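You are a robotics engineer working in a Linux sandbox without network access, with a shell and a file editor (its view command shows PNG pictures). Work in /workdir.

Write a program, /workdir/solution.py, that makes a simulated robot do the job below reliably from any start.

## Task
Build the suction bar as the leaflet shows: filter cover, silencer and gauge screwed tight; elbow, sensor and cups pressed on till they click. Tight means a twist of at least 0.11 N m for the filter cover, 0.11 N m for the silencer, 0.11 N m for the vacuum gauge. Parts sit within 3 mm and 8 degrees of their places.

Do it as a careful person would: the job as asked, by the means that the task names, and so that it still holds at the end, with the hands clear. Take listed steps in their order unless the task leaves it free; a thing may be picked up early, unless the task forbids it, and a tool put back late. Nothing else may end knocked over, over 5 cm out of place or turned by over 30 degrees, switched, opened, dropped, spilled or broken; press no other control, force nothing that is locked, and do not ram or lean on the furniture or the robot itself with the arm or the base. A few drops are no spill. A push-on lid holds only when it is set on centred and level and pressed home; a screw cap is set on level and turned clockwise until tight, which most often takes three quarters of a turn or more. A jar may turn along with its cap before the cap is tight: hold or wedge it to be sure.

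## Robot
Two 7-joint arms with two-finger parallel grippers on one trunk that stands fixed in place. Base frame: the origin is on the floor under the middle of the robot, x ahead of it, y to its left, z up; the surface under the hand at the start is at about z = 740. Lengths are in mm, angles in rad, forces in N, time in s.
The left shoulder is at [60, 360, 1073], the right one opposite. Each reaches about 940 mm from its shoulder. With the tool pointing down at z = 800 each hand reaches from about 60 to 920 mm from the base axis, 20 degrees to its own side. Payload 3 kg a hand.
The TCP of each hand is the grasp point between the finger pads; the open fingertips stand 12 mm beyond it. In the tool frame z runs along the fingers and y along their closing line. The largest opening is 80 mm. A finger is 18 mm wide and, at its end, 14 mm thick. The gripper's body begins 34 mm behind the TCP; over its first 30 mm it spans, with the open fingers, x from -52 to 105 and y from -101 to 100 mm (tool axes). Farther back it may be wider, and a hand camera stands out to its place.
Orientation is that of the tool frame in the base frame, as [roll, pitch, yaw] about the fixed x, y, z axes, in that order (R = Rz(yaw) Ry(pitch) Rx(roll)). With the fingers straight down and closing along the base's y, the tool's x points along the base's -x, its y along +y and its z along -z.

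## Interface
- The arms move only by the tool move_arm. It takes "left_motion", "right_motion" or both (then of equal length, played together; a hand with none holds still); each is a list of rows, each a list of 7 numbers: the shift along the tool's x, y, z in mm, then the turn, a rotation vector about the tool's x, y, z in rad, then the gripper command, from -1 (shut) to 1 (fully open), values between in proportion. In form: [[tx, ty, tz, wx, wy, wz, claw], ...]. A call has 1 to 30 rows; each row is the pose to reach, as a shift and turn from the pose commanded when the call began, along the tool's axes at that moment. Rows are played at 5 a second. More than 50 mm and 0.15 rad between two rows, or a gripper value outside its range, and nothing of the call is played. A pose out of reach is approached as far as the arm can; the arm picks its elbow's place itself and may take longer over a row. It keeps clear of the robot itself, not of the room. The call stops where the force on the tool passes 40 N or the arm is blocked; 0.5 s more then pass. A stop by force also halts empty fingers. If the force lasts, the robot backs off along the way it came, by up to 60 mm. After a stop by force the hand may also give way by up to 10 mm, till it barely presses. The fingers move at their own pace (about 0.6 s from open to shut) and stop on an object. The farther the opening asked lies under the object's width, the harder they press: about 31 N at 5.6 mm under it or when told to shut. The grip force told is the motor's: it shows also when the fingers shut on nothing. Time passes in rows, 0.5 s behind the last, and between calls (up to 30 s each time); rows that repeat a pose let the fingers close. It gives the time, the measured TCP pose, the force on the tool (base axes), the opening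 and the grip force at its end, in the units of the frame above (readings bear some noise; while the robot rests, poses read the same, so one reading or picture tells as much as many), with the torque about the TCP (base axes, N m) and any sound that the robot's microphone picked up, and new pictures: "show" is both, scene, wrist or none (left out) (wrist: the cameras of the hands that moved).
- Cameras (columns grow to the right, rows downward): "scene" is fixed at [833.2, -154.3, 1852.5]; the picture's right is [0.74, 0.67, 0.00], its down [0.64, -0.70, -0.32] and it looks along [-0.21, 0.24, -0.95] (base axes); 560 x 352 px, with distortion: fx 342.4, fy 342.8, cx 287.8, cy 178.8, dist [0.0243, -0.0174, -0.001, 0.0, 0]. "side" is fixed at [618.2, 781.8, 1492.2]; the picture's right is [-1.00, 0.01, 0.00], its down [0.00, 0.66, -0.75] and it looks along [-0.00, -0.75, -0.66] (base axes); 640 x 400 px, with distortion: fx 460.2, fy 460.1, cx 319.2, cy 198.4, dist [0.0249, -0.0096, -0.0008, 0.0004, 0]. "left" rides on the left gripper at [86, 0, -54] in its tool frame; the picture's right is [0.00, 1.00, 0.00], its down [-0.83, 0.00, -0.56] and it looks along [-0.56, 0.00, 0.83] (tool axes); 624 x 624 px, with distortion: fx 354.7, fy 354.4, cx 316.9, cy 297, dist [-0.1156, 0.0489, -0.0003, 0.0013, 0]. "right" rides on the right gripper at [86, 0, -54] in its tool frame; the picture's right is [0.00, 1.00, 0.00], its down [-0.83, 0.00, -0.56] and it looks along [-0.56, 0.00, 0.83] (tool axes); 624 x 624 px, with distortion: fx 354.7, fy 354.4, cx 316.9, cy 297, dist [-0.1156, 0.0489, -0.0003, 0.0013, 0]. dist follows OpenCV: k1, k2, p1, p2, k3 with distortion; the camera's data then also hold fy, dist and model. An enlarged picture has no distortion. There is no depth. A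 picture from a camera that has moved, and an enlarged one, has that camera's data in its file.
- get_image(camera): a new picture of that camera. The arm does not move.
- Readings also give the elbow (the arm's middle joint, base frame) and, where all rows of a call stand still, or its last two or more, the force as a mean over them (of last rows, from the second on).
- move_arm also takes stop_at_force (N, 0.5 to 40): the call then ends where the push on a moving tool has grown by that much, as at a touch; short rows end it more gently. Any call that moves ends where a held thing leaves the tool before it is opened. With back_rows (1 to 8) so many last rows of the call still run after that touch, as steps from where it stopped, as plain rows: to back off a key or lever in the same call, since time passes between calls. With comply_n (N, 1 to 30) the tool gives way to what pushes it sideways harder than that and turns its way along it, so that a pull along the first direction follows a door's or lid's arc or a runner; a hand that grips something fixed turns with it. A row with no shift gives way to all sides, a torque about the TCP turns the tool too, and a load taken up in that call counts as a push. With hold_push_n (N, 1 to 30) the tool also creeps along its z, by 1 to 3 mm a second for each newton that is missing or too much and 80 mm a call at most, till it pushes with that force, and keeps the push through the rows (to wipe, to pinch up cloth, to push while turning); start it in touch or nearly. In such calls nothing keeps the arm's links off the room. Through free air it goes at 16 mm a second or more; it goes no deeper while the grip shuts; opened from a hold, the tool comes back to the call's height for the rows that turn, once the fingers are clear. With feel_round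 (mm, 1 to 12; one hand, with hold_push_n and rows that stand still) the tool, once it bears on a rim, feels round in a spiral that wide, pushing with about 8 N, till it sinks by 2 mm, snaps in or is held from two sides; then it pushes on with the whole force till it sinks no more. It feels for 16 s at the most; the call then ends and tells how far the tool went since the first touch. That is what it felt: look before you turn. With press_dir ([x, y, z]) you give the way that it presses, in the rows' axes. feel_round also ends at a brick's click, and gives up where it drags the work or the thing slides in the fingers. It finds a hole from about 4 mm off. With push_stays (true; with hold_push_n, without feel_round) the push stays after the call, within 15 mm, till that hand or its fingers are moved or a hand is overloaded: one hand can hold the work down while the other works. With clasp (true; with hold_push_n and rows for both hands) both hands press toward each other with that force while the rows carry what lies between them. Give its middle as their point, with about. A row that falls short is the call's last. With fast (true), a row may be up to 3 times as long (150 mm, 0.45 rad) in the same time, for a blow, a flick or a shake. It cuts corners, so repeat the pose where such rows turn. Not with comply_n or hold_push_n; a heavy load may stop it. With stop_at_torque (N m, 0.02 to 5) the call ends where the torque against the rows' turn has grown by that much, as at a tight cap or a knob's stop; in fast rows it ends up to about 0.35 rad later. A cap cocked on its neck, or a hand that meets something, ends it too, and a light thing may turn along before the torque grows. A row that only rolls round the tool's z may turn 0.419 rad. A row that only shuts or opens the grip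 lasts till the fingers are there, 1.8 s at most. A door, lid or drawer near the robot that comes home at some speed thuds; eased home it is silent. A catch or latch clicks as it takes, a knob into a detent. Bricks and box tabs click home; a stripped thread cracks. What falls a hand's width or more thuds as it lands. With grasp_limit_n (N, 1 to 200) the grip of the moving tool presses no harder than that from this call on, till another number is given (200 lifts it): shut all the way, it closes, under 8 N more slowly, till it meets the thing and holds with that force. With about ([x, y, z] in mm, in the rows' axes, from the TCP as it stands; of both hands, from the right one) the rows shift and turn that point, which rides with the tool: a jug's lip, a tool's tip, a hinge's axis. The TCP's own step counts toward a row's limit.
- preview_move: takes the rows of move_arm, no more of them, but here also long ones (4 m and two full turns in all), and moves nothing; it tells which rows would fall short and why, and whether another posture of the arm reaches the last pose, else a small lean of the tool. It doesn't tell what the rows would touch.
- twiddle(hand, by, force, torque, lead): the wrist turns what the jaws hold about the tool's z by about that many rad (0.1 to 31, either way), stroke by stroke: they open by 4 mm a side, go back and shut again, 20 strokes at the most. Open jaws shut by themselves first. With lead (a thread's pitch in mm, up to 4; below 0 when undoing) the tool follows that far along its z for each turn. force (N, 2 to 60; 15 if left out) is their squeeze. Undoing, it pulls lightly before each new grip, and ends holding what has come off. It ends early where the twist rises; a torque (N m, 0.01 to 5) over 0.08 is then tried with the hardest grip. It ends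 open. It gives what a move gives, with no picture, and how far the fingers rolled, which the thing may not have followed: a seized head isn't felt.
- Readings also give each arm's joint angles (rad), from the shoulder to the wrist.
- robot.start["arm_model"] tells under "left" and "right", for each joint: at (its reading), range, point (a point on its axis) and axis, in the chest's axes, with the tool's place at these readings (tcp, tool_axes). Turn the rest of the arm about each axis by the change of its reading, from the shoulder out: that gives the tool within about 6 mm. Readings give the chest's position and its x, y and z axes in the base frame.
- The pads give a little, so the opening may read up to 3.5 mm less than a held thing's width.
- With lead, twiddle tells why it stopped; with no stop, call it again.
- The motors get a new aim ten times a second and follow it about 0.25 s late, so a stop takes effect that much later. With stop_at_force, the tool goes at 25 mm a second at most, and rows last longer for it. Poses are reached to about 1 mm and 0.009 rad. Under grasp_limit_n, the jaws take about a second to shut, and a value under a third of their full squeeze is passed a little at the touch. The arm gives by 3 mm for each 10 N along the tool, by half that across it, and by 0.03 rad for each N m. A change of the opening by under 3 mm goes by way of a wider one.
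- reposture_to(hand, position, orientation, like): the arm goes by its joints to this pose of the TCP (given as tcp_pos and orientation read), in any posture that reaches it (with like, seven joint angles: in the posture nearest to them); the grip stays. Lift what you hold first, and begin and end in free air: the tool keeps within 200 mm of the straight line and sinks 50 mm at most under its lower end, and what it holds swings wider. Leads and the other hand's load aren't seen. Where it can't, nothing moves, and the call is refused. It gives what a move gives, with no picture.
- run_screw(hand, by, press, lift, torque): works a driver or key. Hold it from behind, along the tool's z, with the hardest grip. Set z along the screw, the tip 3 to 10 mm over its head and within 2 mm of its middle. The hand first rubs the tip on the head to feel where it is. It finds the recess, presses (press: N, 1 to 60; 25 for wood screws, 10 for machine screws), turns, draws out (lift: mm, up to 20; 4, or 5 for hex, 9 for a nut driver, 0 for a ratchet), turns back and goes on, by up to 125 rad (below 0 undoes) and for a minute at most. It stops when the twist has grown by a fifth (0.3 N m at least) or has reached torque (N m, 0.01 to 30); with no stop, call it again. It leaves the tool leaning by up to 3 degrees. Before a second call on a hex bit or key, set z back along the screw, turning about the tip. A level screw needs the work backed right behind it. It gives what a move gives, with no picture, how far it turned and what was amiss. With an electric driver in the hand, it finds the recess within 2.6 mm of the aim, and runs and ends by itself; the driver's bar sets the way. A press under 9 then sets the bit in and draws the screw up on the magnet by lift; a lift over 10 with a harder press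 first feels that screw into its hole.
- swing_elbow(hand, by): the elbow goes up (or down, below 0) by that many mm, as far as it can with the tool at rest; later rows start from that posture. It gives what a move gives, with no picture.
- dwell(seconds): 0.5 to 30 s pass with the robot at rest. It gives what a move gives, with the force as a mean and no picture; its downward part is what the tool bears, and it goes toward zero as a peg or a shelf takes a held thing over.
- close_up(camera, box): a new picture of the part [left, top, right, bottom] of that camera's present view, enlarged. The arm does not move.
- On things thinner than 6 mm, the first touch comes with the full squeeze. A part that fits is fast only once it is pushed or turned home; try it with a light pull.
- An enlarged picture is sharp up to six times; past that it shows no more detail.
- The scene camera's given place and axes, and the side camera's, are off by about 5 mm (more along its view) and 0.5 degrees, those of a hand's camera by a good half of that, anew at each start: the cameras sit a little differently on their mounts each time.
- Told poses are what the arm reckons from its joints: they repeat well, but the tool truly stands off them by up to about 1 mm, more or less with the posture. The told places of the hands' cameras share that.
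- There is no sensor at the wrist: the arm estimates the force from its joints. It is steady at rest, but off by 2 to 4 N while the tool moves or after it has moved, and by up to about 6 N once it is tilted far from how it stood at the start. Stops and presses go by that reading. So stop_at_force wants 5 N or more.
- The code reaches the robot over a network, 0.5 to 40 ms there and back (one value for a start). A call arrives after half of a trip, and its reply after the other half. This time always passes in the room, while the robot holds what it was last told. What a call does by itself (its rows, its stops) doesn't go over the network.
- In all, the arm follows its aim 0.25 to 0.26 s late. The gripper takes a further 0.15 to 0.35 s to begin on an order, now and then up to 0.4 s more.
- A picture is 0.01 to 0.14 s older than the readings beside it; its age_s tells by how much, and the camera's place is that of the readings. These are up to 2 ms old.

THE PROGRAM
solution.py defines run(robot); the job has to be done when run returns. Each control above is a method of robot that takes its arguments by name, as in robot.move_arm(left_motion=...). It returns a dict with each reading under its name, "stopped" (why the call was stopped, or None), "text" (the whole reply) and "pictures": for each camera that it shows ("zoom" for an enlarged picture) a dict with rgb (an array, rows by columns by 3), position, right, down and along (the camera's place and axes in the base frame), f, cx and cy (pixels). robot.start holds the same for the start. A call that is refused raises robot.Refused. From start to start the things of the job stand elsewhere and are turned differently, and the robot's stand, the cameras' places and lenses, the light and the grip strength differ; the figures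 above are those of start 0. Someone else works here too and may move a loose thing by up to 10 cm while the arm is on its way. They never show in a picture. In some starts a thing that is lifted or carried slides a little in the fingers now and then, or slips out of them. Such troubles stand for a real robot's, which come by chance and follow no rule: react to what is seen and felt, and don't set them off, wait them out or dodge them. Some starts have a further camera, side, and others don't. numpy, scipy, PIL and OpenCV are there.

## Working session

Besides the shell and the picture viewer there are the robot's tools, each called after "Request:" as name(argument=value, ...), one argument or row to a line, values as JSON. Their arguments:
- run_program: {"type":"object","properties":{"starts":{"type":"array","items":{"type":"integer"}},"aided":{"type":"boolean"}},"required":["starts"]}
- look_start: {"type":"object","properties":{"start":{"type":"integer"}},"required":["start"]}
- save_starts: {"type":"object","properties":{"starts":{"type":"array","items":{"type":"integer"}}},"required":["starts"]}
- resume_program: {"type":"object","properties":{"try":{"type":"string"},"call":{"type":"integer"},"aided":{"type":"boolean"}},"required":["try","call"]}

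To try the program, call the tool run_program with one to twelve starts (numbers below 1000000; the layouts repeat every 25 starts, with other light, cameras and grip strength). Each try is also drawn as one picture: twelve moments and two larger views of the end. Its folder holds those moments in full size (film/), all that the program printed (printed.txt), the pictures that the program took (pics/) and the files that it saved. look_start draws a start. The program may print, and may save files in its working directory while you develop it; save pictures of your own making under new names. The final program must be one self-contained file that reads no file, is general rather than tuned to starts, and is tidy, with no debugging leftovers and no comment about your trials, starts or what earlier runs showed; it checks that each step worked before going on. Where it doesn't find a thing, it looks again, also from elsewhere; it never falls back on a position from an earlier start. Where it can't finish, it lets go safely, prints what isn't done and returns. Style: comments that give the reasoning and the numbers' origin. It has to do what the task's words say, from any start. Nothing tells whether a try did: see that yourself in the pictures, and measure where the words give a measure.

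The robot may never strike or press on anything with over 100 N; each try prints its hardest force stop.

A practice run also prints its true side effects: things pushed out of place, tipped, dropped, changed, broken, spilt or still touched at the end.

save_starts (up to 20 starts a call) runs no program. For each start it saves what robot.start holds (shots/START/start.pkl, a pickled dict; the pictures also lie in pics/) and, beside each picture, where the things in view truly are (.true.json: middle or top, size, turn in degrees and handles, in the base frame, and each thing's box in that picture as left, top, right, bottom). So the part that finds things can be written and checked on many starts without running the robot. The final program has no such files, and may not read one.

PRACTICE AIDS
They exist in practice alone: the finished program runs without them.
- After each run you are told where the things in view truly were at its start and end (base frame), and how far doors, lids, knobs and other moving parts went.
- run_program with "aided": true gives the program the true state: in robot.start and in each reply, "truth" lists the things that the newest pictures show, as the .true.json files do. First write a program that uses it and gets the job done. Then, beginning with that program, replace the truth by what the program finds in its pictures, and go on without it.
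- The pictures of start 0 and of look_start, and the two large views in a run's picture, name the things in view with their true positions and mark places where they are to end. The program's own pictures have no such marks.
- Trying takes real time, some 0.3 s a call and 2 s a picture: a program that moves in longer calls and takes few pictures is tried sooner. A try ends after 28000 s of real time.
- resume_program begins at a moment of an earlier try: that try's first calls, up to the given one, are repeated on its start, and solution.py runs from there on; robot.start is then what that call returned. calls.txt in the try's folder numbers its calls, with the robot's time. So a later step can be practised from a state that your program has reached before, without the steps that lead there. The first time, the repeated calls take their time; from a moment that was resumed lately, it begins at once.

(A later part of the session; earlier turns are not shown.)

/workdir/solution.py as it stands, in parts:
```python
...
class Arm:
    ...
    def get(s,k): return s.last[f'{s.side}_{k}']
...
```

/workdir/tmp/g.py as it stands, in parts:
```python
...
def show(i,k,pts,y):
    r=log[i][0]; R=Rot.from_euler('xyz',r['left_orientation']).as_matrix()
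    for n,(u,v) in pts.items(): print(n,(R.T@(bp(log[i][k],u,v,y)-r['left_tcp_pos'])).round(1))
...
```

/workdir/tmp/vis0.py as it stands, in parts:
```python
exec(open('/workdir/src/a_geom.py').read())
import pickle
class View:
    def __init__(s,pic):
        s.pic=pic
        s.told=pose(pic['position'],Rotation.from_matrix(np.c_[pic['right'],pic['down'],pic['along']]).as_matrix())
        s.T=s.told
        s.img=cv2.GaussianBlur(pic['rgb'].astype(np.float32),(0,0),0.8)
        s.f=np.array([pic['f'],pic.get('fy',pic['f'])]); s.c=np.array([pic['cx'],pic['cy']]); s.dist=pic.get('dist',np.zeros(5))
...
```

View /workdir/tmp/a.png

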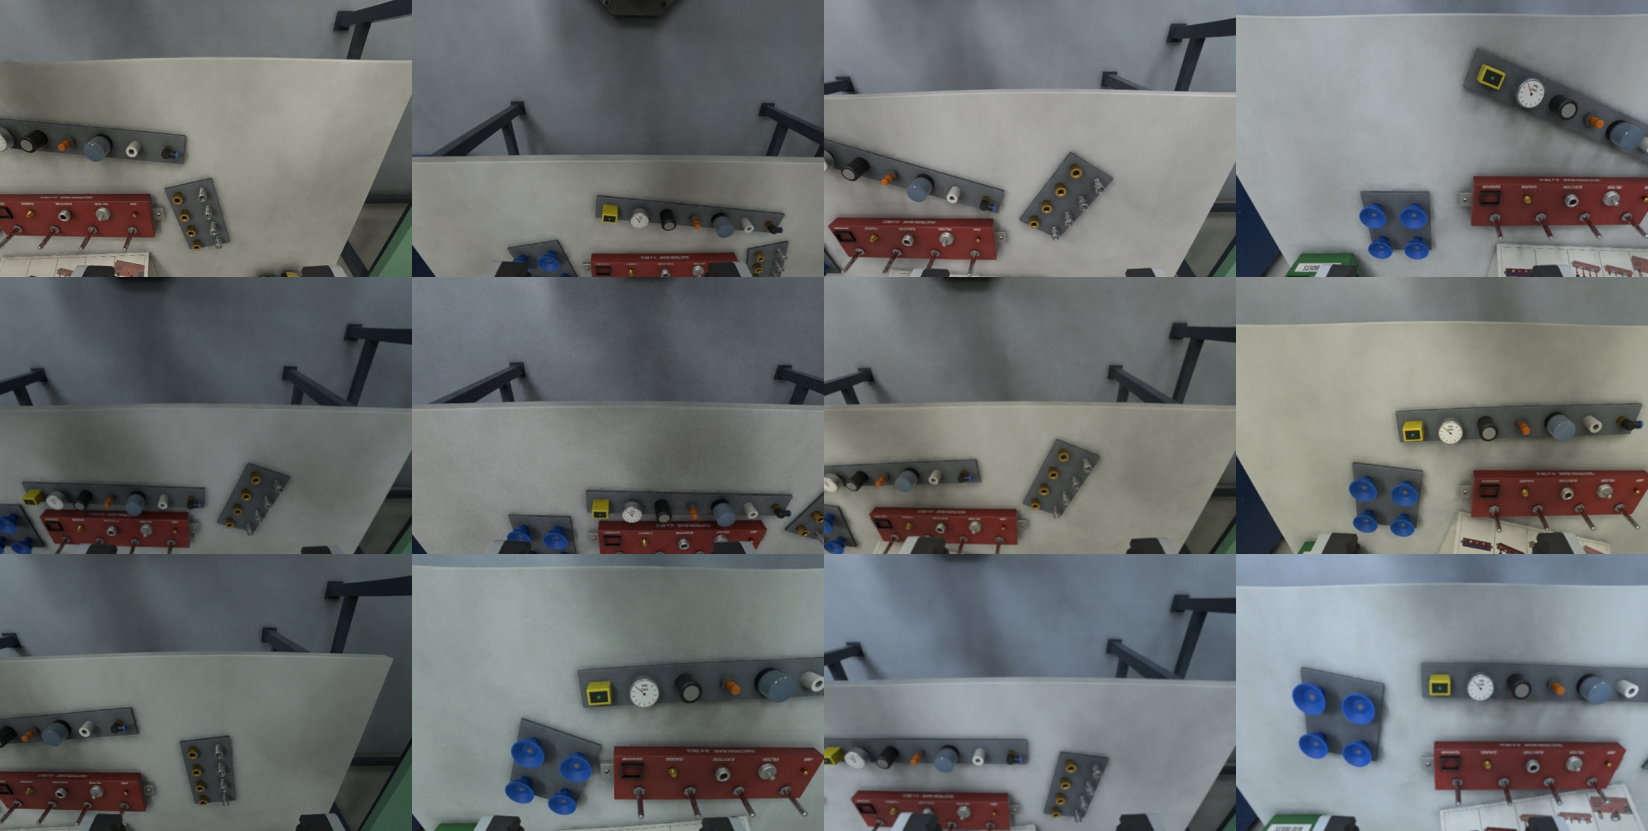

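```bash
cd /workdir; cp src/a_geom.py tmp/geom_old.py; sed -i 's#/workdir/src/a_geom.py#/workdir/tmp/geom_old.py#' tmp/vis0.py; python3 - <<'E'
exec(open('/workdir/tmp/vis0.py').read())
d=pickle.load(open('shots/0/start.pkl','rb'))['pictures']
def tri(*obs):
    A=np.zeros((3,3));b=np.zeros(3)
    for c,u,v in obs:
        V=View(d[c]); r=V.ray([u,v]); r/=norm(r); M=np.eye(3)-np.outer(r,r); A+=M; b+=M@V.T[:3,3]
    return np.linalg.solve(A,b).round(0)
def onz(c,u,v,z):
    V=View(d[c]); r=V.ray([u,v]); return (V.T[:3,3]+r*(z-V.T[2,3])/r[2]).round(0)
print('top right',tri(('right',241,531),('side',152,65)),'bottom right',onz('right',280,298,743),'bottom left',onz('side',150,282,743),'top left',tri(('side',18,172),('scene',467,273)))
print('bin',tri(('right',93,350),('side',203,66)),tri(('right',165,348),('side',201,88)))
print('table edge',onz('left',300,108,740),onz('left',615,116,740),onz('left',455,490,740))
E
cat > src/a_geom.py <<'E'
import itertools
from dataclasses import dataclass

import cv2
import numpy as np
from scipy.optimize import least_squares
from scipy.spatial.transform import Rotation

UP = np.array([0.0, 0.0, 1.0])


class Trouble(Exception):
    """A step did not give what it should; the message says what was seen or felt."""


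# ------------------------------------------------------------------ geometry

def pose(position=(0, 0, 0), turn=(0, 0, 0)):
    """4 x 4 transform from a position and a rotation vector or matrix."""
    T = np.eye(4)
    turn = np.array(turn, float)
    T[:3, :3] = turn if turn.ndim == 2 else Rotation.from_rotvec(turn).as_matrix()
    T[:3, 3] = position
    return T


def apply(T, points):
    return np.asarray(points, float) @ T[:3, :3].T + T[:3, 3]


def inverse(T):
    return np.linalg.inv(T)


def spin(angle):
    return pose(turn=angle * UP)


def rotvec(T):
    return Rotation.from_matrix(T[:3, :3]).as_rotvec()


def bearing(v):
    return np.arctan2(v[..., 1], v[..., 0])


def slant(T):
    """Angle between a pose's z axis and the vertical."""
    return float(np.arccos(np.clip(T[2, 2], -1, 1)))


def wrap(angle, period=2 * np.pi):
    return (angle + period / 2) % period - period / 2


def norm(v):
    return np.linalg.norm(v, axis=-1)


def around(count):
    return np.arange(count) * 2 * np.pi / count


def span(half, step):
    return np.arange(-int(half / step), int(half / step) + 1) * float(step)


def grid(*axes):
    return np.stack(np.meshgrid(*axes, indexing="ij"), -1).reshape(-1, len(axes)).astype(float)


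def circle(r, z, at=(0, 0), angles=np.linspace(0, 2 * np.pi, 73)):
    angles = np.asarray(angles, float)
    return np.c_[at[0] + r * np.cos(angles), at[1] + r * np.sin(angles), z + 0 * angles]


def along(line, step):
    """Points about step apart on a polyline, and its directions there."""
    legs = np.diff(line, axis=0)
    lengths = norm(legs)
    ends = np.cumsum(lengths)
    count = max(2, int(ends[-1] / step))
    way = (np.arange(count) + 0.5) * ends[-1] / count
    leg = np.searchsorted(ends, way)
    directions = legs[leg] / lengths[leg, None]
    return np.asarray(line)[leg + 1] - directions * (ends[leg] - way)[:, None], directions


class Shape:
    """A thing as a camera sees it: edges to look for, and solids that hide edges."""

    def __init__(self, wires=(), walls=(), cones=(), boxes=()):
        self.wires = list(wires)  # polyline and radius: 0 is a sharp edge, more a rounded one
        self.walls = list(walls)  # upright cones whose outline shows: x, y, z0, r0, z1, r1
        self.cones = list(cones)  # solid, given like walls
        self.boxes = list(boxes)  # solid: lowest corner, highest corner

    def __add__(self, other):
        return Shape(**{name: own + vars(other)[name] for name, own in vars(self).items()})

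    def edges(self, eye, step):
        """Points about step apart on all edges as seen from eye, and their directions."""
        edges = []
        for line, radius in self.wires:
            points, directions = along(line, step)
            aside = np.cross(directions, eye - points)
            aside /= norm(aside)[:, None] + 1e-9
            edges += [(points + r * aside, directions) for r in {-radius, radius}]
        for x, y, z0, r0, z1, r1 in self.walls:
            # The outline runs where the line of sight grazes the cone.
            toward = eye[:2] - (x, y)
            cosine = (r0 + (r1 - r0) * (eye[2] - z0) / (z1 - z0)) / (norm(toward) + 1e-9)
            if abs(cosine) < 1:
                angles = bearing(toward) + np.arccos(cosine) * np.array([-1, 1])
                edges += [along(line, step) for line in
                          zip(circle(r0, z0, (x, y), angles), circle(r1, z1, (x, y), angles))]
        return [np.vstack(column) for column in zip(*edges)]

    def hides(self, points, eye, grow):
        """Which points have one of the solids, grown by so much, between them and eye."""
        ray = eye - points
        ray[np.abs(ray) < 1e-9] = 1e-9
        hidden = np.zeros(len(points), bool)
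        for low, high in self.boxes:
            a = (np.subtract(low, grow) - points) / ray
            b = (np.add(high, grow) - points) / ray
            hidden |= np.minimum(a, b).max(1).clip(0) < np.maximum(a, b).min(1).clip(None, 1)
        for x, y, z0, r0, z1, r1 in self.cones:
            a = (z0 - grow - points[:, 2]) / ray[:, 2]
            b = (z1 + grow - points[:, 2]) / ray[:, 2]
            t0, t1 = np.minimum(a, b).clip(0), np.maximum(a, b).clip(None, 1)
            # Between the end planes, (distance from the axis)^2 - radius^2 is a parabola in t.
            slope = (r1 - r0) / (z1 - z0)
            r, dr = r0 + grow + slope * (points[:, 2] - z0), slope * ray[:, 2]
            off = points[:, :2] - (x, y)
            A = (ray[:, :2] ** 2).sum(1) - dr ** 2
            B = (ray[:, :2] * off).sum(1) - r * dr
            C = (off ** 2).sum(1) - r ** 2
            t = np.array([t0, t1, np.clip(-B / np.maximum(A, 1e-9), t0, t1)])
            hidden |= (t0 < t1) & ((A * t * t + 2 * B * t + C).min(0) < 0)
        return hidden

    def cloud(self, step):
        """Points about step apart all over the thing, for keeping clear of it."""
        points = [along(line, step)[0] + radius * UP for line, radius in self.wires]
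        for x, y, z0, r0, z1, r1 in self.cones:
            angles = around(max(8, int(2 * np.pi * max(r0, r1) / step)))
            points += [circle(r0 + t * (r1 - r0), z0 + t * (z1 - z0), (x, y), angles)
                       for t in np.linspace(1, 0, 1 + int((z1 - z0) / step), endpoint=False)]
        for low, high in self.boxes:
            sides = [np.linspace(a, b, 2 + int((b - a) / step / 2)) for a, b in zip(low, high)]
            points.append(grid(sides[0], sides[1], high[2:]))
        return np.vstack(points)


def wire(line, radius=0.0):
    return Shape(wires=[(np.array(line, float), radius)])


def turned(*profile, at=(0, 0), rings):
    """A turned body from its (radius, height) profile; rings numbers the corners that show."""
    cones = [(*at, z0, r0, z1, r1) for (r0, z0), (r1, z1) in zip(profile, profile[1:]) if z1 > z0]
    return Shape(wires=[(circle(*profile[i], at), 0.0) for i in rings], cones=cones,
                 walls=[cone for cone in cones if cone[4] - cone[2] > 3.5])


def rectangle(half_x, half_y, z, at=(0, 0)):
    return [(at[0] + i * half_x, at[1] + j * half_y, z)
            for i, j in ((-1, -1), (1, -1), (1, 1), (-1, 1), (-1, -1))]


def hexagon(r, z, at):
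    return wire(circle(r, z, at, np.linspace(0, 2 * np.pi, 7)))


def block(half_x, half_y, z0, z1, at=(0, 0)):
    return Shape(boxes=[((at[0] - half_x, at[1] - half_y, z0), (at[0] + half_x, at[1] + half_y, z1))])


def rounded_block(half_x, half_y, height, r):
    """A block on z = 0 whose twelve edges are rounded with radius r."""
    x, y = half_x - r, half_y - r
    low, high = rectangle(x, y, r), rectangle(x, y, height - r)
    solid = block(half_x, y, r, height - r) + block(x, half_y, r, height - r) + block(x, y, 0, height)
    return sum((wire(line, r) for line in (low, high, *zip(low[:4], high[:4]))), solid)


E
cat > src/b_models.py <<'E'
# ---------------------------------------------------------------- the things
# Sizes are those of the kit, in mm, measured in enlarged pictures. A part's frame has its
# origin in the middle of its foot. The bar's lies on the table under its middle, with x from
# the row of ports to the row of stems and y toward the air port.

TABLE = 740.0  # height of the table as the task gives it; the bar's pose refines it
TRAY = 8.0     # thickness of the trays

STEMS = [(24, 90.5 * (1.5 - i)) for i in range(4)]  # "4 x 90.5" is printed on the bar
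AIR_PORT, FILTER_PORT, EJECTOR_PORT, GAUGE_PORT, SENSOR_PORT = (
    (-22, y) for y in (150, 82, 0, -82, -150))
BAR_SIZE = (100, 360, 30)
BAR = sum(
    (turned((4.96, 34), (4.96, 91.65), (3.63, 93), at=at, rings=[1, 2]) + hexagon(11.1, 34, at)
     for at in STEMS),
    rounded_block(BAR_SIZE[0] / 2, BAR_SIZE[1] / 2, BAR_SIZE[2], 2)
    + turned((4, 30), (4, 40), (3, 41), at=AIR_PORT, rings=[0, 1, 2])
    + turned((14.1, 30), (14.1, 38.5), (4, 40), (4, 53), (3, 54), at=FILTER_PORT, rings=[3, 4])
    + turned((10.8, 30), (10.8, 47), (9.8, 48), at=EJECTOR_PORT, rings=[1])
    + turned((5, 33), (5, 42), (4, 44), at=GAUGE_PORT, rings=[2]) + hexagon(8.06, 33, GAUGE_PORT)
    + wire(rectangle(14.36, 18.3, 36.65, SENSOR_PORT)) + wire(rectangle(14.36, 18.3, 30, SENSOR_PORT))
    + block(14.36, 18.3, 30, 36.65, SENSOR_PORT))

# Ranges of log(red / green), log(blue / green) and the brightest channel, all relative to the
# table in the same picture, which takes out the camera's cast and exposure.
COLOURS = {
    "red": ((0.45, 1.5), (-0.3, 0.15), (0.15, 1.3)),
    "brass": ((0.13, 0.4), (-1.2, -0.4), (0.2, 1.2)),
    "orange": ((0.42, 0.9), (-2.2, -0.5), (0.35, 1.7)),
    "yellow": ((0.02, 0.16), (-2.8, -0.9), (0.45, 1.7)),
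    "blue": ((-1.4, -0.3), (0.3, 1.1), (0.2, 1.4)),
    "pale blue": ((-0.32, -0.08), (0.08, 0.28), (0.36, 1.1)),
    "black": ((-0.15, 0.15), (-0.2, 0.15), (0.01, 0.34)),
    "grey": ((-0.06, 0.08), (-0.12, 0.06), (0.3, 0.95)),
    "white": ((-0.04, 0.06), (-0.1, 0.03), (0.62, 2.0)),
    "hole": ((-0.3, 0.8), (-1.5, 0.2), (0.01, 0.6)),
}


def side(colour, r, *heights):
    """A patch of colour on the side of a round part that faces the camera."""
    return colour, "side", np.vstack([circle(r, z, angles=(-0.7, 0, 0.7)) for z in heights])


def top(colour, r, z):
    """A ring of colour that shows from above."""
    return colour, "top", circle(r, z, angles=around(6))


@dataclass(eq=False)
class Kind:
    """A kind of part: what it looks like and where the fingers can hold it."""
    name: str
    shape: Shape
    radius: float
    height: float
    patches: list         # its colours, the most telling one first
    grips: tuple          # heights at which to pinch it, the best one first
    flats: tuple = ()     # unless it is round: (bearing of the closing line, width, middle) of a pinch
    looks: int = 1        # how many turns about its axis must be tried to match its edges
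    period: float = 2 * np.pi  # the turn after which it is the same again
    reversible: bool = False   # both ends are alike

    def middle(self, T):
        return apply(T, self.height / 2 * UP)


def spring_shape():
    """Eight turns of 2 mm wire at a pitch of 4 mm, the end turns closed."""
    turns = np.linspace(0, 8, 8 * 24 + 1)
    coil = circle(7.2, np.interp(turns, [0, 1, 7, 8], [1, 3, 27, 29]), angles=2 * np.pi * turns)
    return wire(coil, 1.0) + Shape(cones=[(0, 0, 0, 6.3, 27, 6.3)])


def elbow_shape():
    """The spout points along y, as the leaflet shows it on the bar."""
    collar = circle(7, 20)[:, [0, 2, 1]] + 22 * UP
    return (turned((7.9, 0), (7.9, 13), (7.9, 26.8), (6, 30), rings=[0, 1, 3])
            + wire([(0, 8, 22), (0, 17, 22)], 6.5) + wire(collar) + block(4.6, 6.5, 17.4, 26.6, (0, 13)))


SPRING = Kind("spring", spring_shape(), 8.2, 30, [side("grey", 7, 8, 15, 22)], (24.5, 27), looks=12,
              reversible=True)
BUSH = Kind("bush", turned((10, 0), (10, 18), rings=[0, 1]), 10, 18,
            [side("brass", 10, 5, 13), top("brass", 8, 18), top("hole", 1.5, 18)], (13, 15),
            reversible=True)
FILTER = Kind("filter", turned((10, 0), (10, 26), rings=[0, 1]) + wire(circle(4.8, 26)), 10, 26,
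              [side("white", 10, 6, 13, 20), top("white", 7.5, 26), top("hole", 1, 26)], (19, 22),
              reversible=True)
CARTRIDGE = Kind("ejector cartridge",  # its lowest 12 mm are hidden both in its holder and in the bar
                 turned((6, 12), (6, 28.25), (6, 30), (6, 34.5), (4.8, 36), rings=[1, 2, 4])
                 + Shape(cones=[(0, 0, 0, 6, 12, 6)]), 6, 36,
                 [side("orange", 6, 20, 25), top("orange", 3, 36)], (28.5, 31))
COVER = Kind("filter cover",
             turned((18.4, 0), (18.4, 11.75), (17.5, 11.75), (17.5, 40.9), rings=[0, 2, 3]), 17.5, 42,
             [side("pale blue", 17.5, 26, 35), top("pale blue", 10, 42), side("black", 18.4, 5)], (33, 36))
SILENCER = Kind("silencer",
                turned((14.9, 0), (14.9, 35.85), (13, 38), rings=[0, 1]) + wire(circle(10, 38.15)), 15, 38,
                [side("black", 15, 8, 18, 28), top("grey", 6, 38), top("black", 12.5, 38)], (28, 31))
GAUGE = Kind("gauge",
             turned((9, 0), (9, 14), (20, 14.9), (20, 30.9), (17.8, 32.2), rings=[0, 2, 3, 4]), 20, 32,
             [top("white", 10, 32), top("hole", 0.5, 33), side("grey", 20, 23)], (28,))
SENSOR = Kind("sensor", rounded_block(11, 15, 31.8, 1.5) + wire(rectangle(8, 12, 32.05)), 15, 32,
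              [side("yellow", 11, 8, 16), top("black", 5.5, 32)], (23, 26, 29),
              flats=((np.pi / 2, 30, 0), (0, 22, 0)), looks=12, period=np.pi)
ELBOW = Kind("elbow", elbow_shape(), 8, 30,
             [side("brass", 8, 3, 8), side("black", 7, 26), ("blue", "fixed", np.array([(0, 19, 26.5)]))],
             (22, 25, 27.5), flats=((0, 16, 0), (np.pi / 2, 28, 6)), looks=24)
CUP = Kind("cup",
           turned((11, 0), (11, 15), (19.9, 18.9), (13, 22), (26, 32.9), (26, 34.9), rings=[0, 2, 4, 5]),
           26, 35, [side("blue", 12, 20, 30), top("blue", 22, 34)], (33,))


@dataclass(eq=False)
class Seat:
    """Where a part belongs on the bar; heights are those of the part's foot."""
    kind: Kind
    at: tuple
    entry: float       # where it begins to pass over, or into, what is there
    home: float        # where it ends
    joint: str = "slide"
    lead: float = 0.0  # pitch of its thread


THREAD_TURNS = 3  # each of the three threads is this many turns long

# The leaflet's steps 2 to 8, in its order.
SEATS = [
    *(Seat(SPRING, at, 93, 34) for at in STEMS),
    *(Seat(BUSH, at, 93, 64) for at in STEMS),
    Seat(FILTER, FILTER_PORT, 54, 40), Seat(CARTRIDGE, EJECTOR_PORT, 48, 30),
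    Seat(COVER, FILTER_PORT, 66, 30, "screw", 1.5), Seat(SILENCER, EJECTOR_PORT, 66, 38, "screw", 1.5),
    Seat(GAUGE, GAUGE_PORT, 44, 33, "screw", 1.0),
    Seat(SENSOR, SENSOR_PORT, 37, 30, "click"), Seat(ELBOW, AIR_PORT, 41, 30, "click"),
    *(Seat(CUP, at, 93, 82.5, "click") for at in reversed(STEMS)),
]


E
cat > src/c_vision.py <<'E'
# -------------------------------------------------------------------- seeing

class View:
    """A picture with its camera. screens are (shape, pose) pairs that stand in its way."""

    def __init__(self, picture, mount=np.eye(4), screens=()):
        axes = np.c_[picture["right"], picture["down"], picture["along"]]
        self.told = pose(picture["position"], Rotation.from_matrix(axes).as_matrix())
        self.T = self.told @ mount
        self.screens = list(screens)
        self.focal = np.array([picture["f"], picture.get("fy", picture["f"])])
        self.centre = np.array([picture["cx"], picture["cy"]]) - 0.5  # told from a pixel's corner
        self.distortion = picture.get("dist", np.zeros(5))
        self.image = cv2.GaussianBlur(np.asarray(picture["rgb"], np.float32), (0, 0), 0.8)
        self.size = np.array(self.image.shape[1::-1])
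        # Most of a picture is plain, so its median slope is that of the camera's grain.
        self.grain = max(0.5, float(np.median(norm(np.diff(self.image[::5], axis=1)))))
        self.white = self.table_colour()
        self.maps = {}

    @property
    def eye(self):
        return self.T[:3, 3]

    def table_colour(self):
        """The table makes up the brighter part of the colourless pixels."""
        pixels = self.image[::4, ::4].reshape(-1, 3)
        tint = np.ptp(pixels, axis=1) / (pixels.mean(1) + 1)
        pixels = pixels[tint <= max(0.25, np.percentile(tint, 10))]
        order = np.argsort(pixels.mean(1))
        return np.median(pixels[order[int(0.6 * len(order)):int(0.9 * len(order))]], axis=0) + 1

    def project(self, points):
        p = (np.asarray(points, float) - self.eye) @ self.T[:3, :3]
        depth = np.maximum(p[..., 2], 1.0)
        x, y = np.clip(p[..., 0] / depth, -3, 3), np.clip(p[..., 1] / depth, -3, 3)
        k1, k2, p1, p2, k3 = self.distortion
        r2 = x * x + y * y
        gain = 1 + r2 * (k1 + r2 * (k2 + r2 * k3))
        bent = [x * gain + 2 * p1 * x * y + p2 * (r2 + 2 * x * x),
                y * gain + 2 * p2 * x * y + p1 * (r2 + 2 * y * y)]
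        return np.stack(bent, -1) * self.focal + self.centre

    def scale(self, point):
        """Pixels per mm at a point."""
        return self.focal[0] / norm(point - self.eye)

    def holds(self, pixels):
        return ((pixels > 2) & (pixels < self.size - 3)).all(-1)

    def shows(self, points, others=()):
        """Which points are in the picture, and 1.5 mm clear of whatever stands before them."""
        shown = self.holds(self.project(points))
        for shape, T in [*self.screens, *others]:
            back = inverse(T)
            shown &= ~shape.hides(apply(back, points), apply(back, self.eye), 1.5)
        return shown

    def read(self, values, pixels):
        """A map's values at the nearest pixels, zero outside the picture."""
        pixels = pixels.astype(np.float32)
        return cv2.remap(values, pixels, None, cv2.INTER_NEAREST, borderValue=0)

    def colour(self, name):
        """How well each pixel, from 0 to 1, fits one of the COLOURS."""
        if "tones" not in self.maps:
            red, green, blue = np.log(self.image / self.white + 0.02).transpose(2, 0, 1)
            self.maps["tones"] = red - green, blue - green, np.maximum(np.maximum(red, green), blue)
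        if name not in self.maps:
            limits = np.array(COLOURS[name], np.float32)
            limits[2] = np.log(limits[2])
            miss = sum(((tone - np.clip(tone, *limit)) / soft) ** 2
                       for tone, limit, soft in zip(self.maps["tones"], limits, (0.05, 0.06, 0.25)))
            self.maps[name] = np.exp(-miss).astype(np.float32)
        return self.maps[name]

    def edge_field(self, blur):
        """Edges as vectors of twice their normal's angle, so that clutter sums to nothing."""
        blur = max(0.5, round(2 * blur) / 2)
        if blur not in self.maps:
            smooth = cv2.GaussianBlur(self.image, (0, 0), blur)
            gx, gy = (cv2.Sobel(smooth, -1, *order, scale=1 / 8) for order in ((1, 0), (0, 1)))
            xx, yy, xy = (np.einsum("ijk,ijk->ij", a, b) for a, b in ((gx, gx), (gy, gy), (gx, gy)))
            slope = np.sqrt(xx + yy) + 1e-6
            # Measured against its surroundings, a faint edge counts nearly as much as a bold one.
            nearby = cv2.GaussianBlur(slope, (0, 0), 3 * blur + 1.5) + self.grain / (0.5 + blur)
            strength = np.clip(slope / nearby - 0.5, 0, 1) / slope ** 2
            self.maps[blur] = np.dstack([(xx - yy) * strength, 2 * xy * strength])
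        return self.maps[blur]

    def outline(self, shape, T, others, step):
        """The edge points of a thing at T that show, their pixels, and the normals there."""
        eye = apply(inverse(T), self.eye)
        points, directions = shape.edges(eye, step)
        world = apply(T, points)
        shown = ~shape.hides(points, eye, -0.15) & self.shows(world, others)
        world, directions = world[shown], directions[shown] @ T[:3, :3].T
        pixels = self.project(world)
        tangents = self.project(world + 0.01 * directions) - pixels
        return world, pixels, tangents[:, ::-1] * (-1, 1) / (norm(tangents)[:, None] + 1e-12)

    def moved_pixels(self, points, shifts):
        """Pixels of the points under each of many small shifts: shifts by points by 2."""
        pixels = self.project(points)
        slopes = self.project(points + np.eye(3)[:, None]) - pixels
        return pixels + (shifts @ slopes.reshape(3, -1)).reshape(len(shifts), -1, 2)

    def edge_match(self, shape, T, shifts, others, coarse):
        """How well the edges match under each shift, if they may be coarse mm off."""
        points, _, normals = self.outline(shape, T, others, max(1.0, 2 * coarse))
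        if len(points) < 8:
            return np.zeros(len(shifts))
        field = self.edge_field(coarse * self.scale(T[:3, 3]))
        nx, ny = normals.T
        wanted = np.c_[nx * nx - ny * ny, 2 * nx * ny].ravel()
        seen = self.read(field, self.moved_pixels(points, shifts))
        return seen.reshape(len(shifts), -1) @ wanted / len(points)

    def colour_match(self, kind, T, shifts):
        """How well all of a part's patches that face the camera match, under each shift."""
        eye = apply(inverse(T), self.eye)
        sight = eye / norm(eye)
        matches = []
        for colour, where, points in kind.patches:
            if where == "side":
                points = apply(spin(bearing(eye)), points)
            if (where == "side" and abs(sight[2]) > 0.97) or (where == "top" and sight[2] < 0.45):
                continue
            pixels = self.moved_pixels(apply(T, points), shifts)
            matches.append(self.read(self.colour(colour), pixels).mean(1))
            if matches[0].max() < 0.3:
                return np.zeros(len(shifts))
        if not matches:
            return np.zeros(len(shifts))
        return np.exp(np.log(0.03 + 0.97 * np.array(matches)).mean(0))

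    def nearest_edges(self, pixels, normals, reach):
        """How far along each normal the likeliest edge lies, and how far to trust it."""
        steps = span(reach + 1.5, 0.5)
        lines = pixels[:, None] + steps[:, None] * normals[:, None]
        tangents = normals[:, None, ::-1] * (-1, 1)
        profile = np.mean([cv2.remap(self.image, (lines + aside * tangents).astype(np.float32), None,
                                     cv2.INTER_CUBIC, borderMode=cv2.BORDER_REPLICATE)
                           for aside in (-1.5, 0, 1.5)], axis=0)
        slope = norm(profile[:, 2:] - profile[:, :-2])
        before, here, after, steps = slope[:, :-2], slope[:, 1:-1], slope[:, 2:], steps[2:-2]
        merit = ((here >= before) & (here > after)) * np.sqrt(here) * np.exp(-(steps / reach) ** 2)
        best = np.arange(len(pixels)), merit.argmax(1)
        a, b, c = before[best], here[best], after[best]
        between = np.clip(0.25 * (a - c) / np.minimum(a - 2 * b + c, -1e-6), -0.25, 0.25)
        return steps[best[1]] + between, np.clip(b / self.grain / 2 - 0.8, 0, 1) * (merit[best] > 0)


def fit(views, shape, T, spread, others=(), reach=1.5, frame=None, expected=None):
    """Move a thing from T till its edges lie on those of the views.

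    spread says how far it may shift and turn from the expected pose, along and about the axes
    of frame; reach is how many mm its edges may be off at first. Gives the pose, and the share
    of its edges that are really there.
    """
    frame = pose(T[:3, 3]) if frame is None else frame
    expected = T if expected is None else expected
    stiffness = np.diag(np.array(spread, float) ** -2)
    for reach in [*np.geomspace(reach, 0.35, 6), 0.35]:
        rows = []
        for view in views:
            scale = view.scale(T[:3, 3])
            points, pixels, normals = view.outline(shape, T, others, max(0.7, 3 / scale))
            if len(points) < 8:
                continue
            limit = max(1.2, reach * np.median(view.scale(points)))
            miss, trust = view.nearest_edges(pixels, normals, limit)
            pull = ((view.project(points + 0.01 * np.eye(3)[:, None]) - pixels) * normals).sum(2).T / 0.01
            pull = pull @ frame[:3, :3]
            lever = np.cross(apply(inverse(frame), points), pull)
            rows.append(np.c_[np.c_[pull, lever, miss] / limit, trust])
        if not rows:
            return T, 0.0
        rows = np.vstack(rows)
        slopes, miss, trust = rows[:, :6], rows[:, 6], rows[:, 7]
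        so_far = inverse(frame) @ T @ inverse(expected) @ frame
        so_far, step = np.r_[so_far[:3, 3], rotvec(so_far)], np.zeros(6)
        for _ in range(5):
            # Stray edges get little weight; neighbours err alike, so each counts for little.
            weighted = slopes.T * trust / (1 + ((miss - slopes @ step) / 0.5) ** 2) ** 2
            step = np.linalg.solve(weighted @ slopes + stiffness, weighted @ miss - stiffness @ so_far)
        T = frame @ pose(step[:3], step[3:]) @ inverse(frame) @ T
    return T, float(np.mean(trust * np.exp(-((miss - slopes @ step) / 0.6) ** 2)))


def best_matches(view, shape, poses, shifts, others, coarse, count=1):
    """The best few of all the poses under all the shifts, at most one for each pose."""
    found = []
    for T in poses:
        match = view.edge_match(shape, T, shifts, others, coarse)
        found.append((match.max(), pose(shifts[match.argmax()]) @ T))
    return [T for _, T in sorted(found, key=lambda pair: -pair[0])[:count]]


def spot_bar(view):
    """Rough pose of the bar from its red top, and how far that patch is from the bar's size."""
    x, y = np.arange(200, 1200, 2), np.arange(-800, 800, 2)  # all that the arms can reach
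    plane = grid(x, y, [TABLE + BAR_SIZE[2]]).reshape(len(x), len(y), 3)
    red = (view.read(view.colour("red"), view.project(plane)) > 0.4).astype(np.uint8)
    red = cv2.morphologyEx(red, cv2.MORPH_OPEN, np.ones((3, 3)))
    count, labels, stats, _ = cv2.connectedComponentsWithStats(red)
    if count < 2:
        return np.inf, None
    patch = plane[labels == 1 + np.argmax(stats[1:, cv2.CC_STAT_AREA])][:, :2]
    middle, sides, degrees = cv2.minAreaRect(patch.astype(np.float32))
    yaw = wrap(np.radians(degrees + 90 * (sides[0] > sides[1])), np.pi)
    return norm(np.sort(sides) - BAR_SIZE[:2]), pose((*middle, TABLE), yaw * UP)


def find_bar(view, near):
    """The bar's pose in a view, from a guess some 25 mm off, and the share of edges found."""
    poses = [near @ spin(end + yaw) for end in (0, np.pi) for yaw in span(0.06, 0.02)]
    [T] = best_matches(view, BAR, poses, grid(span(27, 3), span(27, 3), [0]), (), 2.0)
    return fit([view], BAR, T, (5, 5, 5, 0.01, 0.01, 0.03), reach=4)


E
cat > src/d_hand.py <<'E'
# ----------------------------------------------------------------- the hands
# A stance is (x, y, z, heading, lean): the pinch point between the pads, the tool's turn about
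# the vertical, and its turn about the closing line. At heading 0 the camera is on the robot's
# side of the fingers; a positive lean raises the camera. The stems lie beyond the reach of an
# upright tool, so there the tool leans outward while the part hangs upright between the pads.

PINCH = 4.0           # the pinch point lies this far beyond the TCP, 8 mm short of the fingertips
FULL_OPENING = 80.0
PLAY = 6.0            # the jaws open by this much more than a part's width to let go of it
EASY_STRETCH = 698.0  # shoulder to wrist; by the arm model the straight arm measures 719 mm
FULL_STRETCH = 715.0
ROLL_MIDDLE, ROLL_RANGE = 0.79, 2.65  # the last joint's range, less 0.2 rad at either end


def tool_axes(stances):
    """Axes of the tool, as columns, for one stance or for many."""
    stances = np.asarray(stances, float)
    return Rotation.from_euler("ZY", stances[..., 3:]).as_matrix() * (-1, 1, -1)


def tool_pose(stance):
    axes = tool_axes(stance)
    return pose(stance[:3] - PINCH * axes[:, 2], axes)


def raised(stance, by):
    return np.asarray(stance, float) + (0, 0, by, 0, 0)


def hand_shape(opening):
    """The hand as boxes in the tool's frame; the first two are the fingertips."""
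    shape = Shape()
    for half_x, half_y, z0, z1, out in ((9, 7.3, -7, 12, 7.3), (10, 6, -15, -5, 14.5), (11, 7.5, -35, -15, 18.5)):
        for sign in (-1, 1):
            shape += block(half_x, half_y, z0, z1, (0, sign * (opening / 2 + out)))
    return (shape + block(19, 101, -100, -33.5)       # body
            + block(13, 17, -80, -42, (-39, 0))       # box opposite the camera
            + block(19, 15, -85, -48, (91, 0))        # camera
            + block(30, 6, -95, -68, (50, 0))         # its stalk
            + block(60, 60, -150, -100)               # flange
            + block(140, 65, -265, -150))             # wrist


class Hand:
    """One arm with its gripper and camera."""

    def __init__(self, robot, name):
        self.robot, self.name, self.reply = robot, name, robot.start
        chest = pose(robot.start["chest position"], np.transpose(robot.start["chest axes"]))
        self.shoulder = apply(chest, robot.start["arm_model"][name]["point"][0])
        self.outward = 1 if name == "left" else -1
        self.mount = np.eye(4)  # from the camera as told to the camera as it really sits
        self.opening = min(self.width, FULL_OPENING)

    @property
    def T(self):
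        turn = Rotation.from_euler("xyz", self.reply[f"{self.name}_orientation"])
        return pose(self.reply[f"{self.name}_tcp_pos"], turn.as_matrix())

    @property
    def width(self):
        return self.reply[f"{self.name}_gripper_width"]

    @property
    def stance(self):
        T = self.T
        heading = bearing(T[:3, 1]) - np.pi / 2
        return self.unwound(np.r_[apply(T, PINCH * UP), heading, np.arctan2(T[2, 0], -T[2, 2])])

    def roll(self, stances):
        """How far the last joint is from the middle of its range."""
        return stances[..., 3] - bearing(stances[..., :3] - self.shoulder) + self.outward * ROLL_MIDDLE

    def unwound(self, stances):
        """The same stances with the headings counted as the last joint can reach them."""
        stances = np.array(stances, float)
        roll = self.roll(stances)
        stances[..., 3] += wrap(roll) - roll
        return stances

    def stretch(self, stances):
        """Shoulder to wrist, which by the arm model is 207 mm behind the TCP and 88 mm aside."""
        axis = tool_axes(stances)[..., 2]
        arm = stances[..., :3] - (207 + PINCH) * axis - self.shoulder
        lengthwise = (arm * axis).sum(-1)
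        return np.hypot(lengthwise, norm(arm - lengthwise[..., None] * axis) - 88)

    def within_reach(self, stance, limit=EASY_STRETCH):
        """The stance, drawn in toward the shoulder as far as it has to be."""
        stance = np.array(stance, float)
        inward = self.shoulder[:2] - stance[:2]
        for _ in range(200):
            if self.stretch(stance) <= limit:
                break
            stance[:2] += 2 * inward / norm(inward)
        return stance

    def play(self, stances, openings=None, **options):
        """One row for each stance. Gives why the arm stopped early, or None."""
        openings = [self.opening] * len(stances) if openings is None else openings
        for first in range(0, len(stances), 30):
            back, rows = inverse(self.T), []
            for stance, opening in zip(stances[first:first + 30], openings[first:]):
                move = back @ tool_pose(stance)
                claw = np.clip(2 * opening / FULL_OPENING - 1, -1, 1)
                rows.append([float(value) for value in (*move[:3, 3], *rotvec(move), claw)])
            self.reply = self.robot.move_arm(**{f"{self.name}_motion": rows}, **options)
            if self.reply["stopped"]:
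                return self.reply["stopped"]
        return None

    def move(self, *stances, pace=45.0, **options):
        """Go through the stances in straight lines, pace mm to a row."""
        rows, start = [], self.stance
        for number, end in enumerate(stances):
            way = end - start
            # A row may turn 0.15 rad; a repeated row keeps the arm from cutting a corner.
            count = int(max(norm(way[:3]) / pace, norm(way[3:]) / 0.135)) + 1
            rows += [start] * (number > 0)
            rows += [self.within_reach(start + way * (i + 1) / count, FULL_STRETCH + 2) for i in range(count)]
            start = end
        return self.play(rows, **options)

    def travel(self, stance, height):
        """Go to a stance by way of a height that clears everything, and make sure of arriving."""
        here, stance = self.stance, self.unwound(stance)
        over = [raised(end, height - end[2]) for end in (here, stance) if end[2] < height - 1]
        stopped = self.move(*over, stance)
        if not stopped and norm(self.stance[:3] - stance[:3]) > 3:
            stopped = self.move(stance)
        if stopped or norm(self.stance[:3] - stance[:3]) > 6:
            raise Trouble(f"the {self.name} hand did not get to its place ({stopped or 'out of reach'})")

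    def jaws(self, opening, **options):
        """Open or shut the fingers with the arm at rest."""
        self.opening = float(np.clip(opening, 0, FULL_OPENING))
        row = [0.0] * 6 + [2 * self.opening / FULL_OPENING - 1]
        self.reply = self.robot.move_arm(**{f"{self.name}_motion": [row]}, **options)

    def look(self):
        picture = self.robot.get_image(camera=self.name)["pictures"][self.name]
        return View(picture, self.mount, [(hand_shape(self.width), self.T)])

    def look_closely(self, points, margin):
        """An enlarged picture of the points and margin mm around them."""
        wide = View(self.robot.start["pictures"][self.name])
        start = Hand(self.robot, self.name).T
        wide.T = self.T @ inverse(start) @ wide.told @ self.mount
        pixels = wide.project(points)
        half = np.ptp(pixels, axis=0).max() / 2 + margin * wide.scale(np.mean(points, axis=0))
        half = np.clip(half, wide.size.min() / 12, wide.size.min() / 2)  # sharp up to six times
        middle = np.clip((pixels.min(0) + pixels.max(0)) / 2, half, wide.size - half)
        box = [int(value) for value in (*(middle - half), *(middle + half))]
        picture = self.robot.close_up(camera=self.name, box=box)["pictures"]["zoom"]
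        return View(picture, self.mount, [(hand_shape(self.width), self.T)])


E
cat > tmp/survey0.py <<'E'
import pickle
def run(robot):
    hands=[Hand(robot,'left'),Hand(robot,'right')]
    log=[]
    def snap(h,tag,zooms=()):
        p=robot.get_image(camera=h.name)['pictures'][h.name]
        z=[robot.close_up(camera=h.name,box=b)['pictures']['zoom'] for b in zooms]
        log.append(dict(tag=tag,hand=h.name,T=h.T,pic=p,zooms=z,w=h.width,q=h.reply[h.name+'_joint angles']))
    def park(h):
        s=h.stance; p=np.array([560,480*h.outward,980.]); h.travel(np.r_[p,s[3]-bearing(s[:3]-h.shoulder)+bearing(p-h.shoulder),0],900)
    park(hands[0])
    for h in hands[::-1]:
        h.travel([650,310*h.outward,970,0,0],900); snap(h,'survey',[[160,20,470,330]] if h.name=='left' else [])
        h.travel([620,40+90*h.outward,970,0,0],900); snap(h,'survey')
        P=np.array([810,50+40*h.outward,770.]); az=bearing(P-h.shoulder)
        for rel,lean in((0,-.25),(1.6,0),(3.1,.35)):
            s=np.r_[P,az-h.outward*rel,lean]; s[:3]-=170*tool_axes(s)[:,2]
            h.travel(h.within_reach(s,690),900); snap(h,'bar')
        if h.name=='right': park(h)
    pickle.dump(log,open('survey.pkl','wb'))
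E
cat src/[a-d]_*.py tmp/survey0.py > solution.py
```

```text
top right [1006. -247. 1009.] bottom right [ 868. -215.  743.] bottom left [960. 182. 743.] top left [1116.  165. 1014.]
bin [ 921. -476.  865.] [ 913. -370.  857.]
table edge [512. 390. 740.] [513. 691. 740.] [1213.  695.  740.]
```

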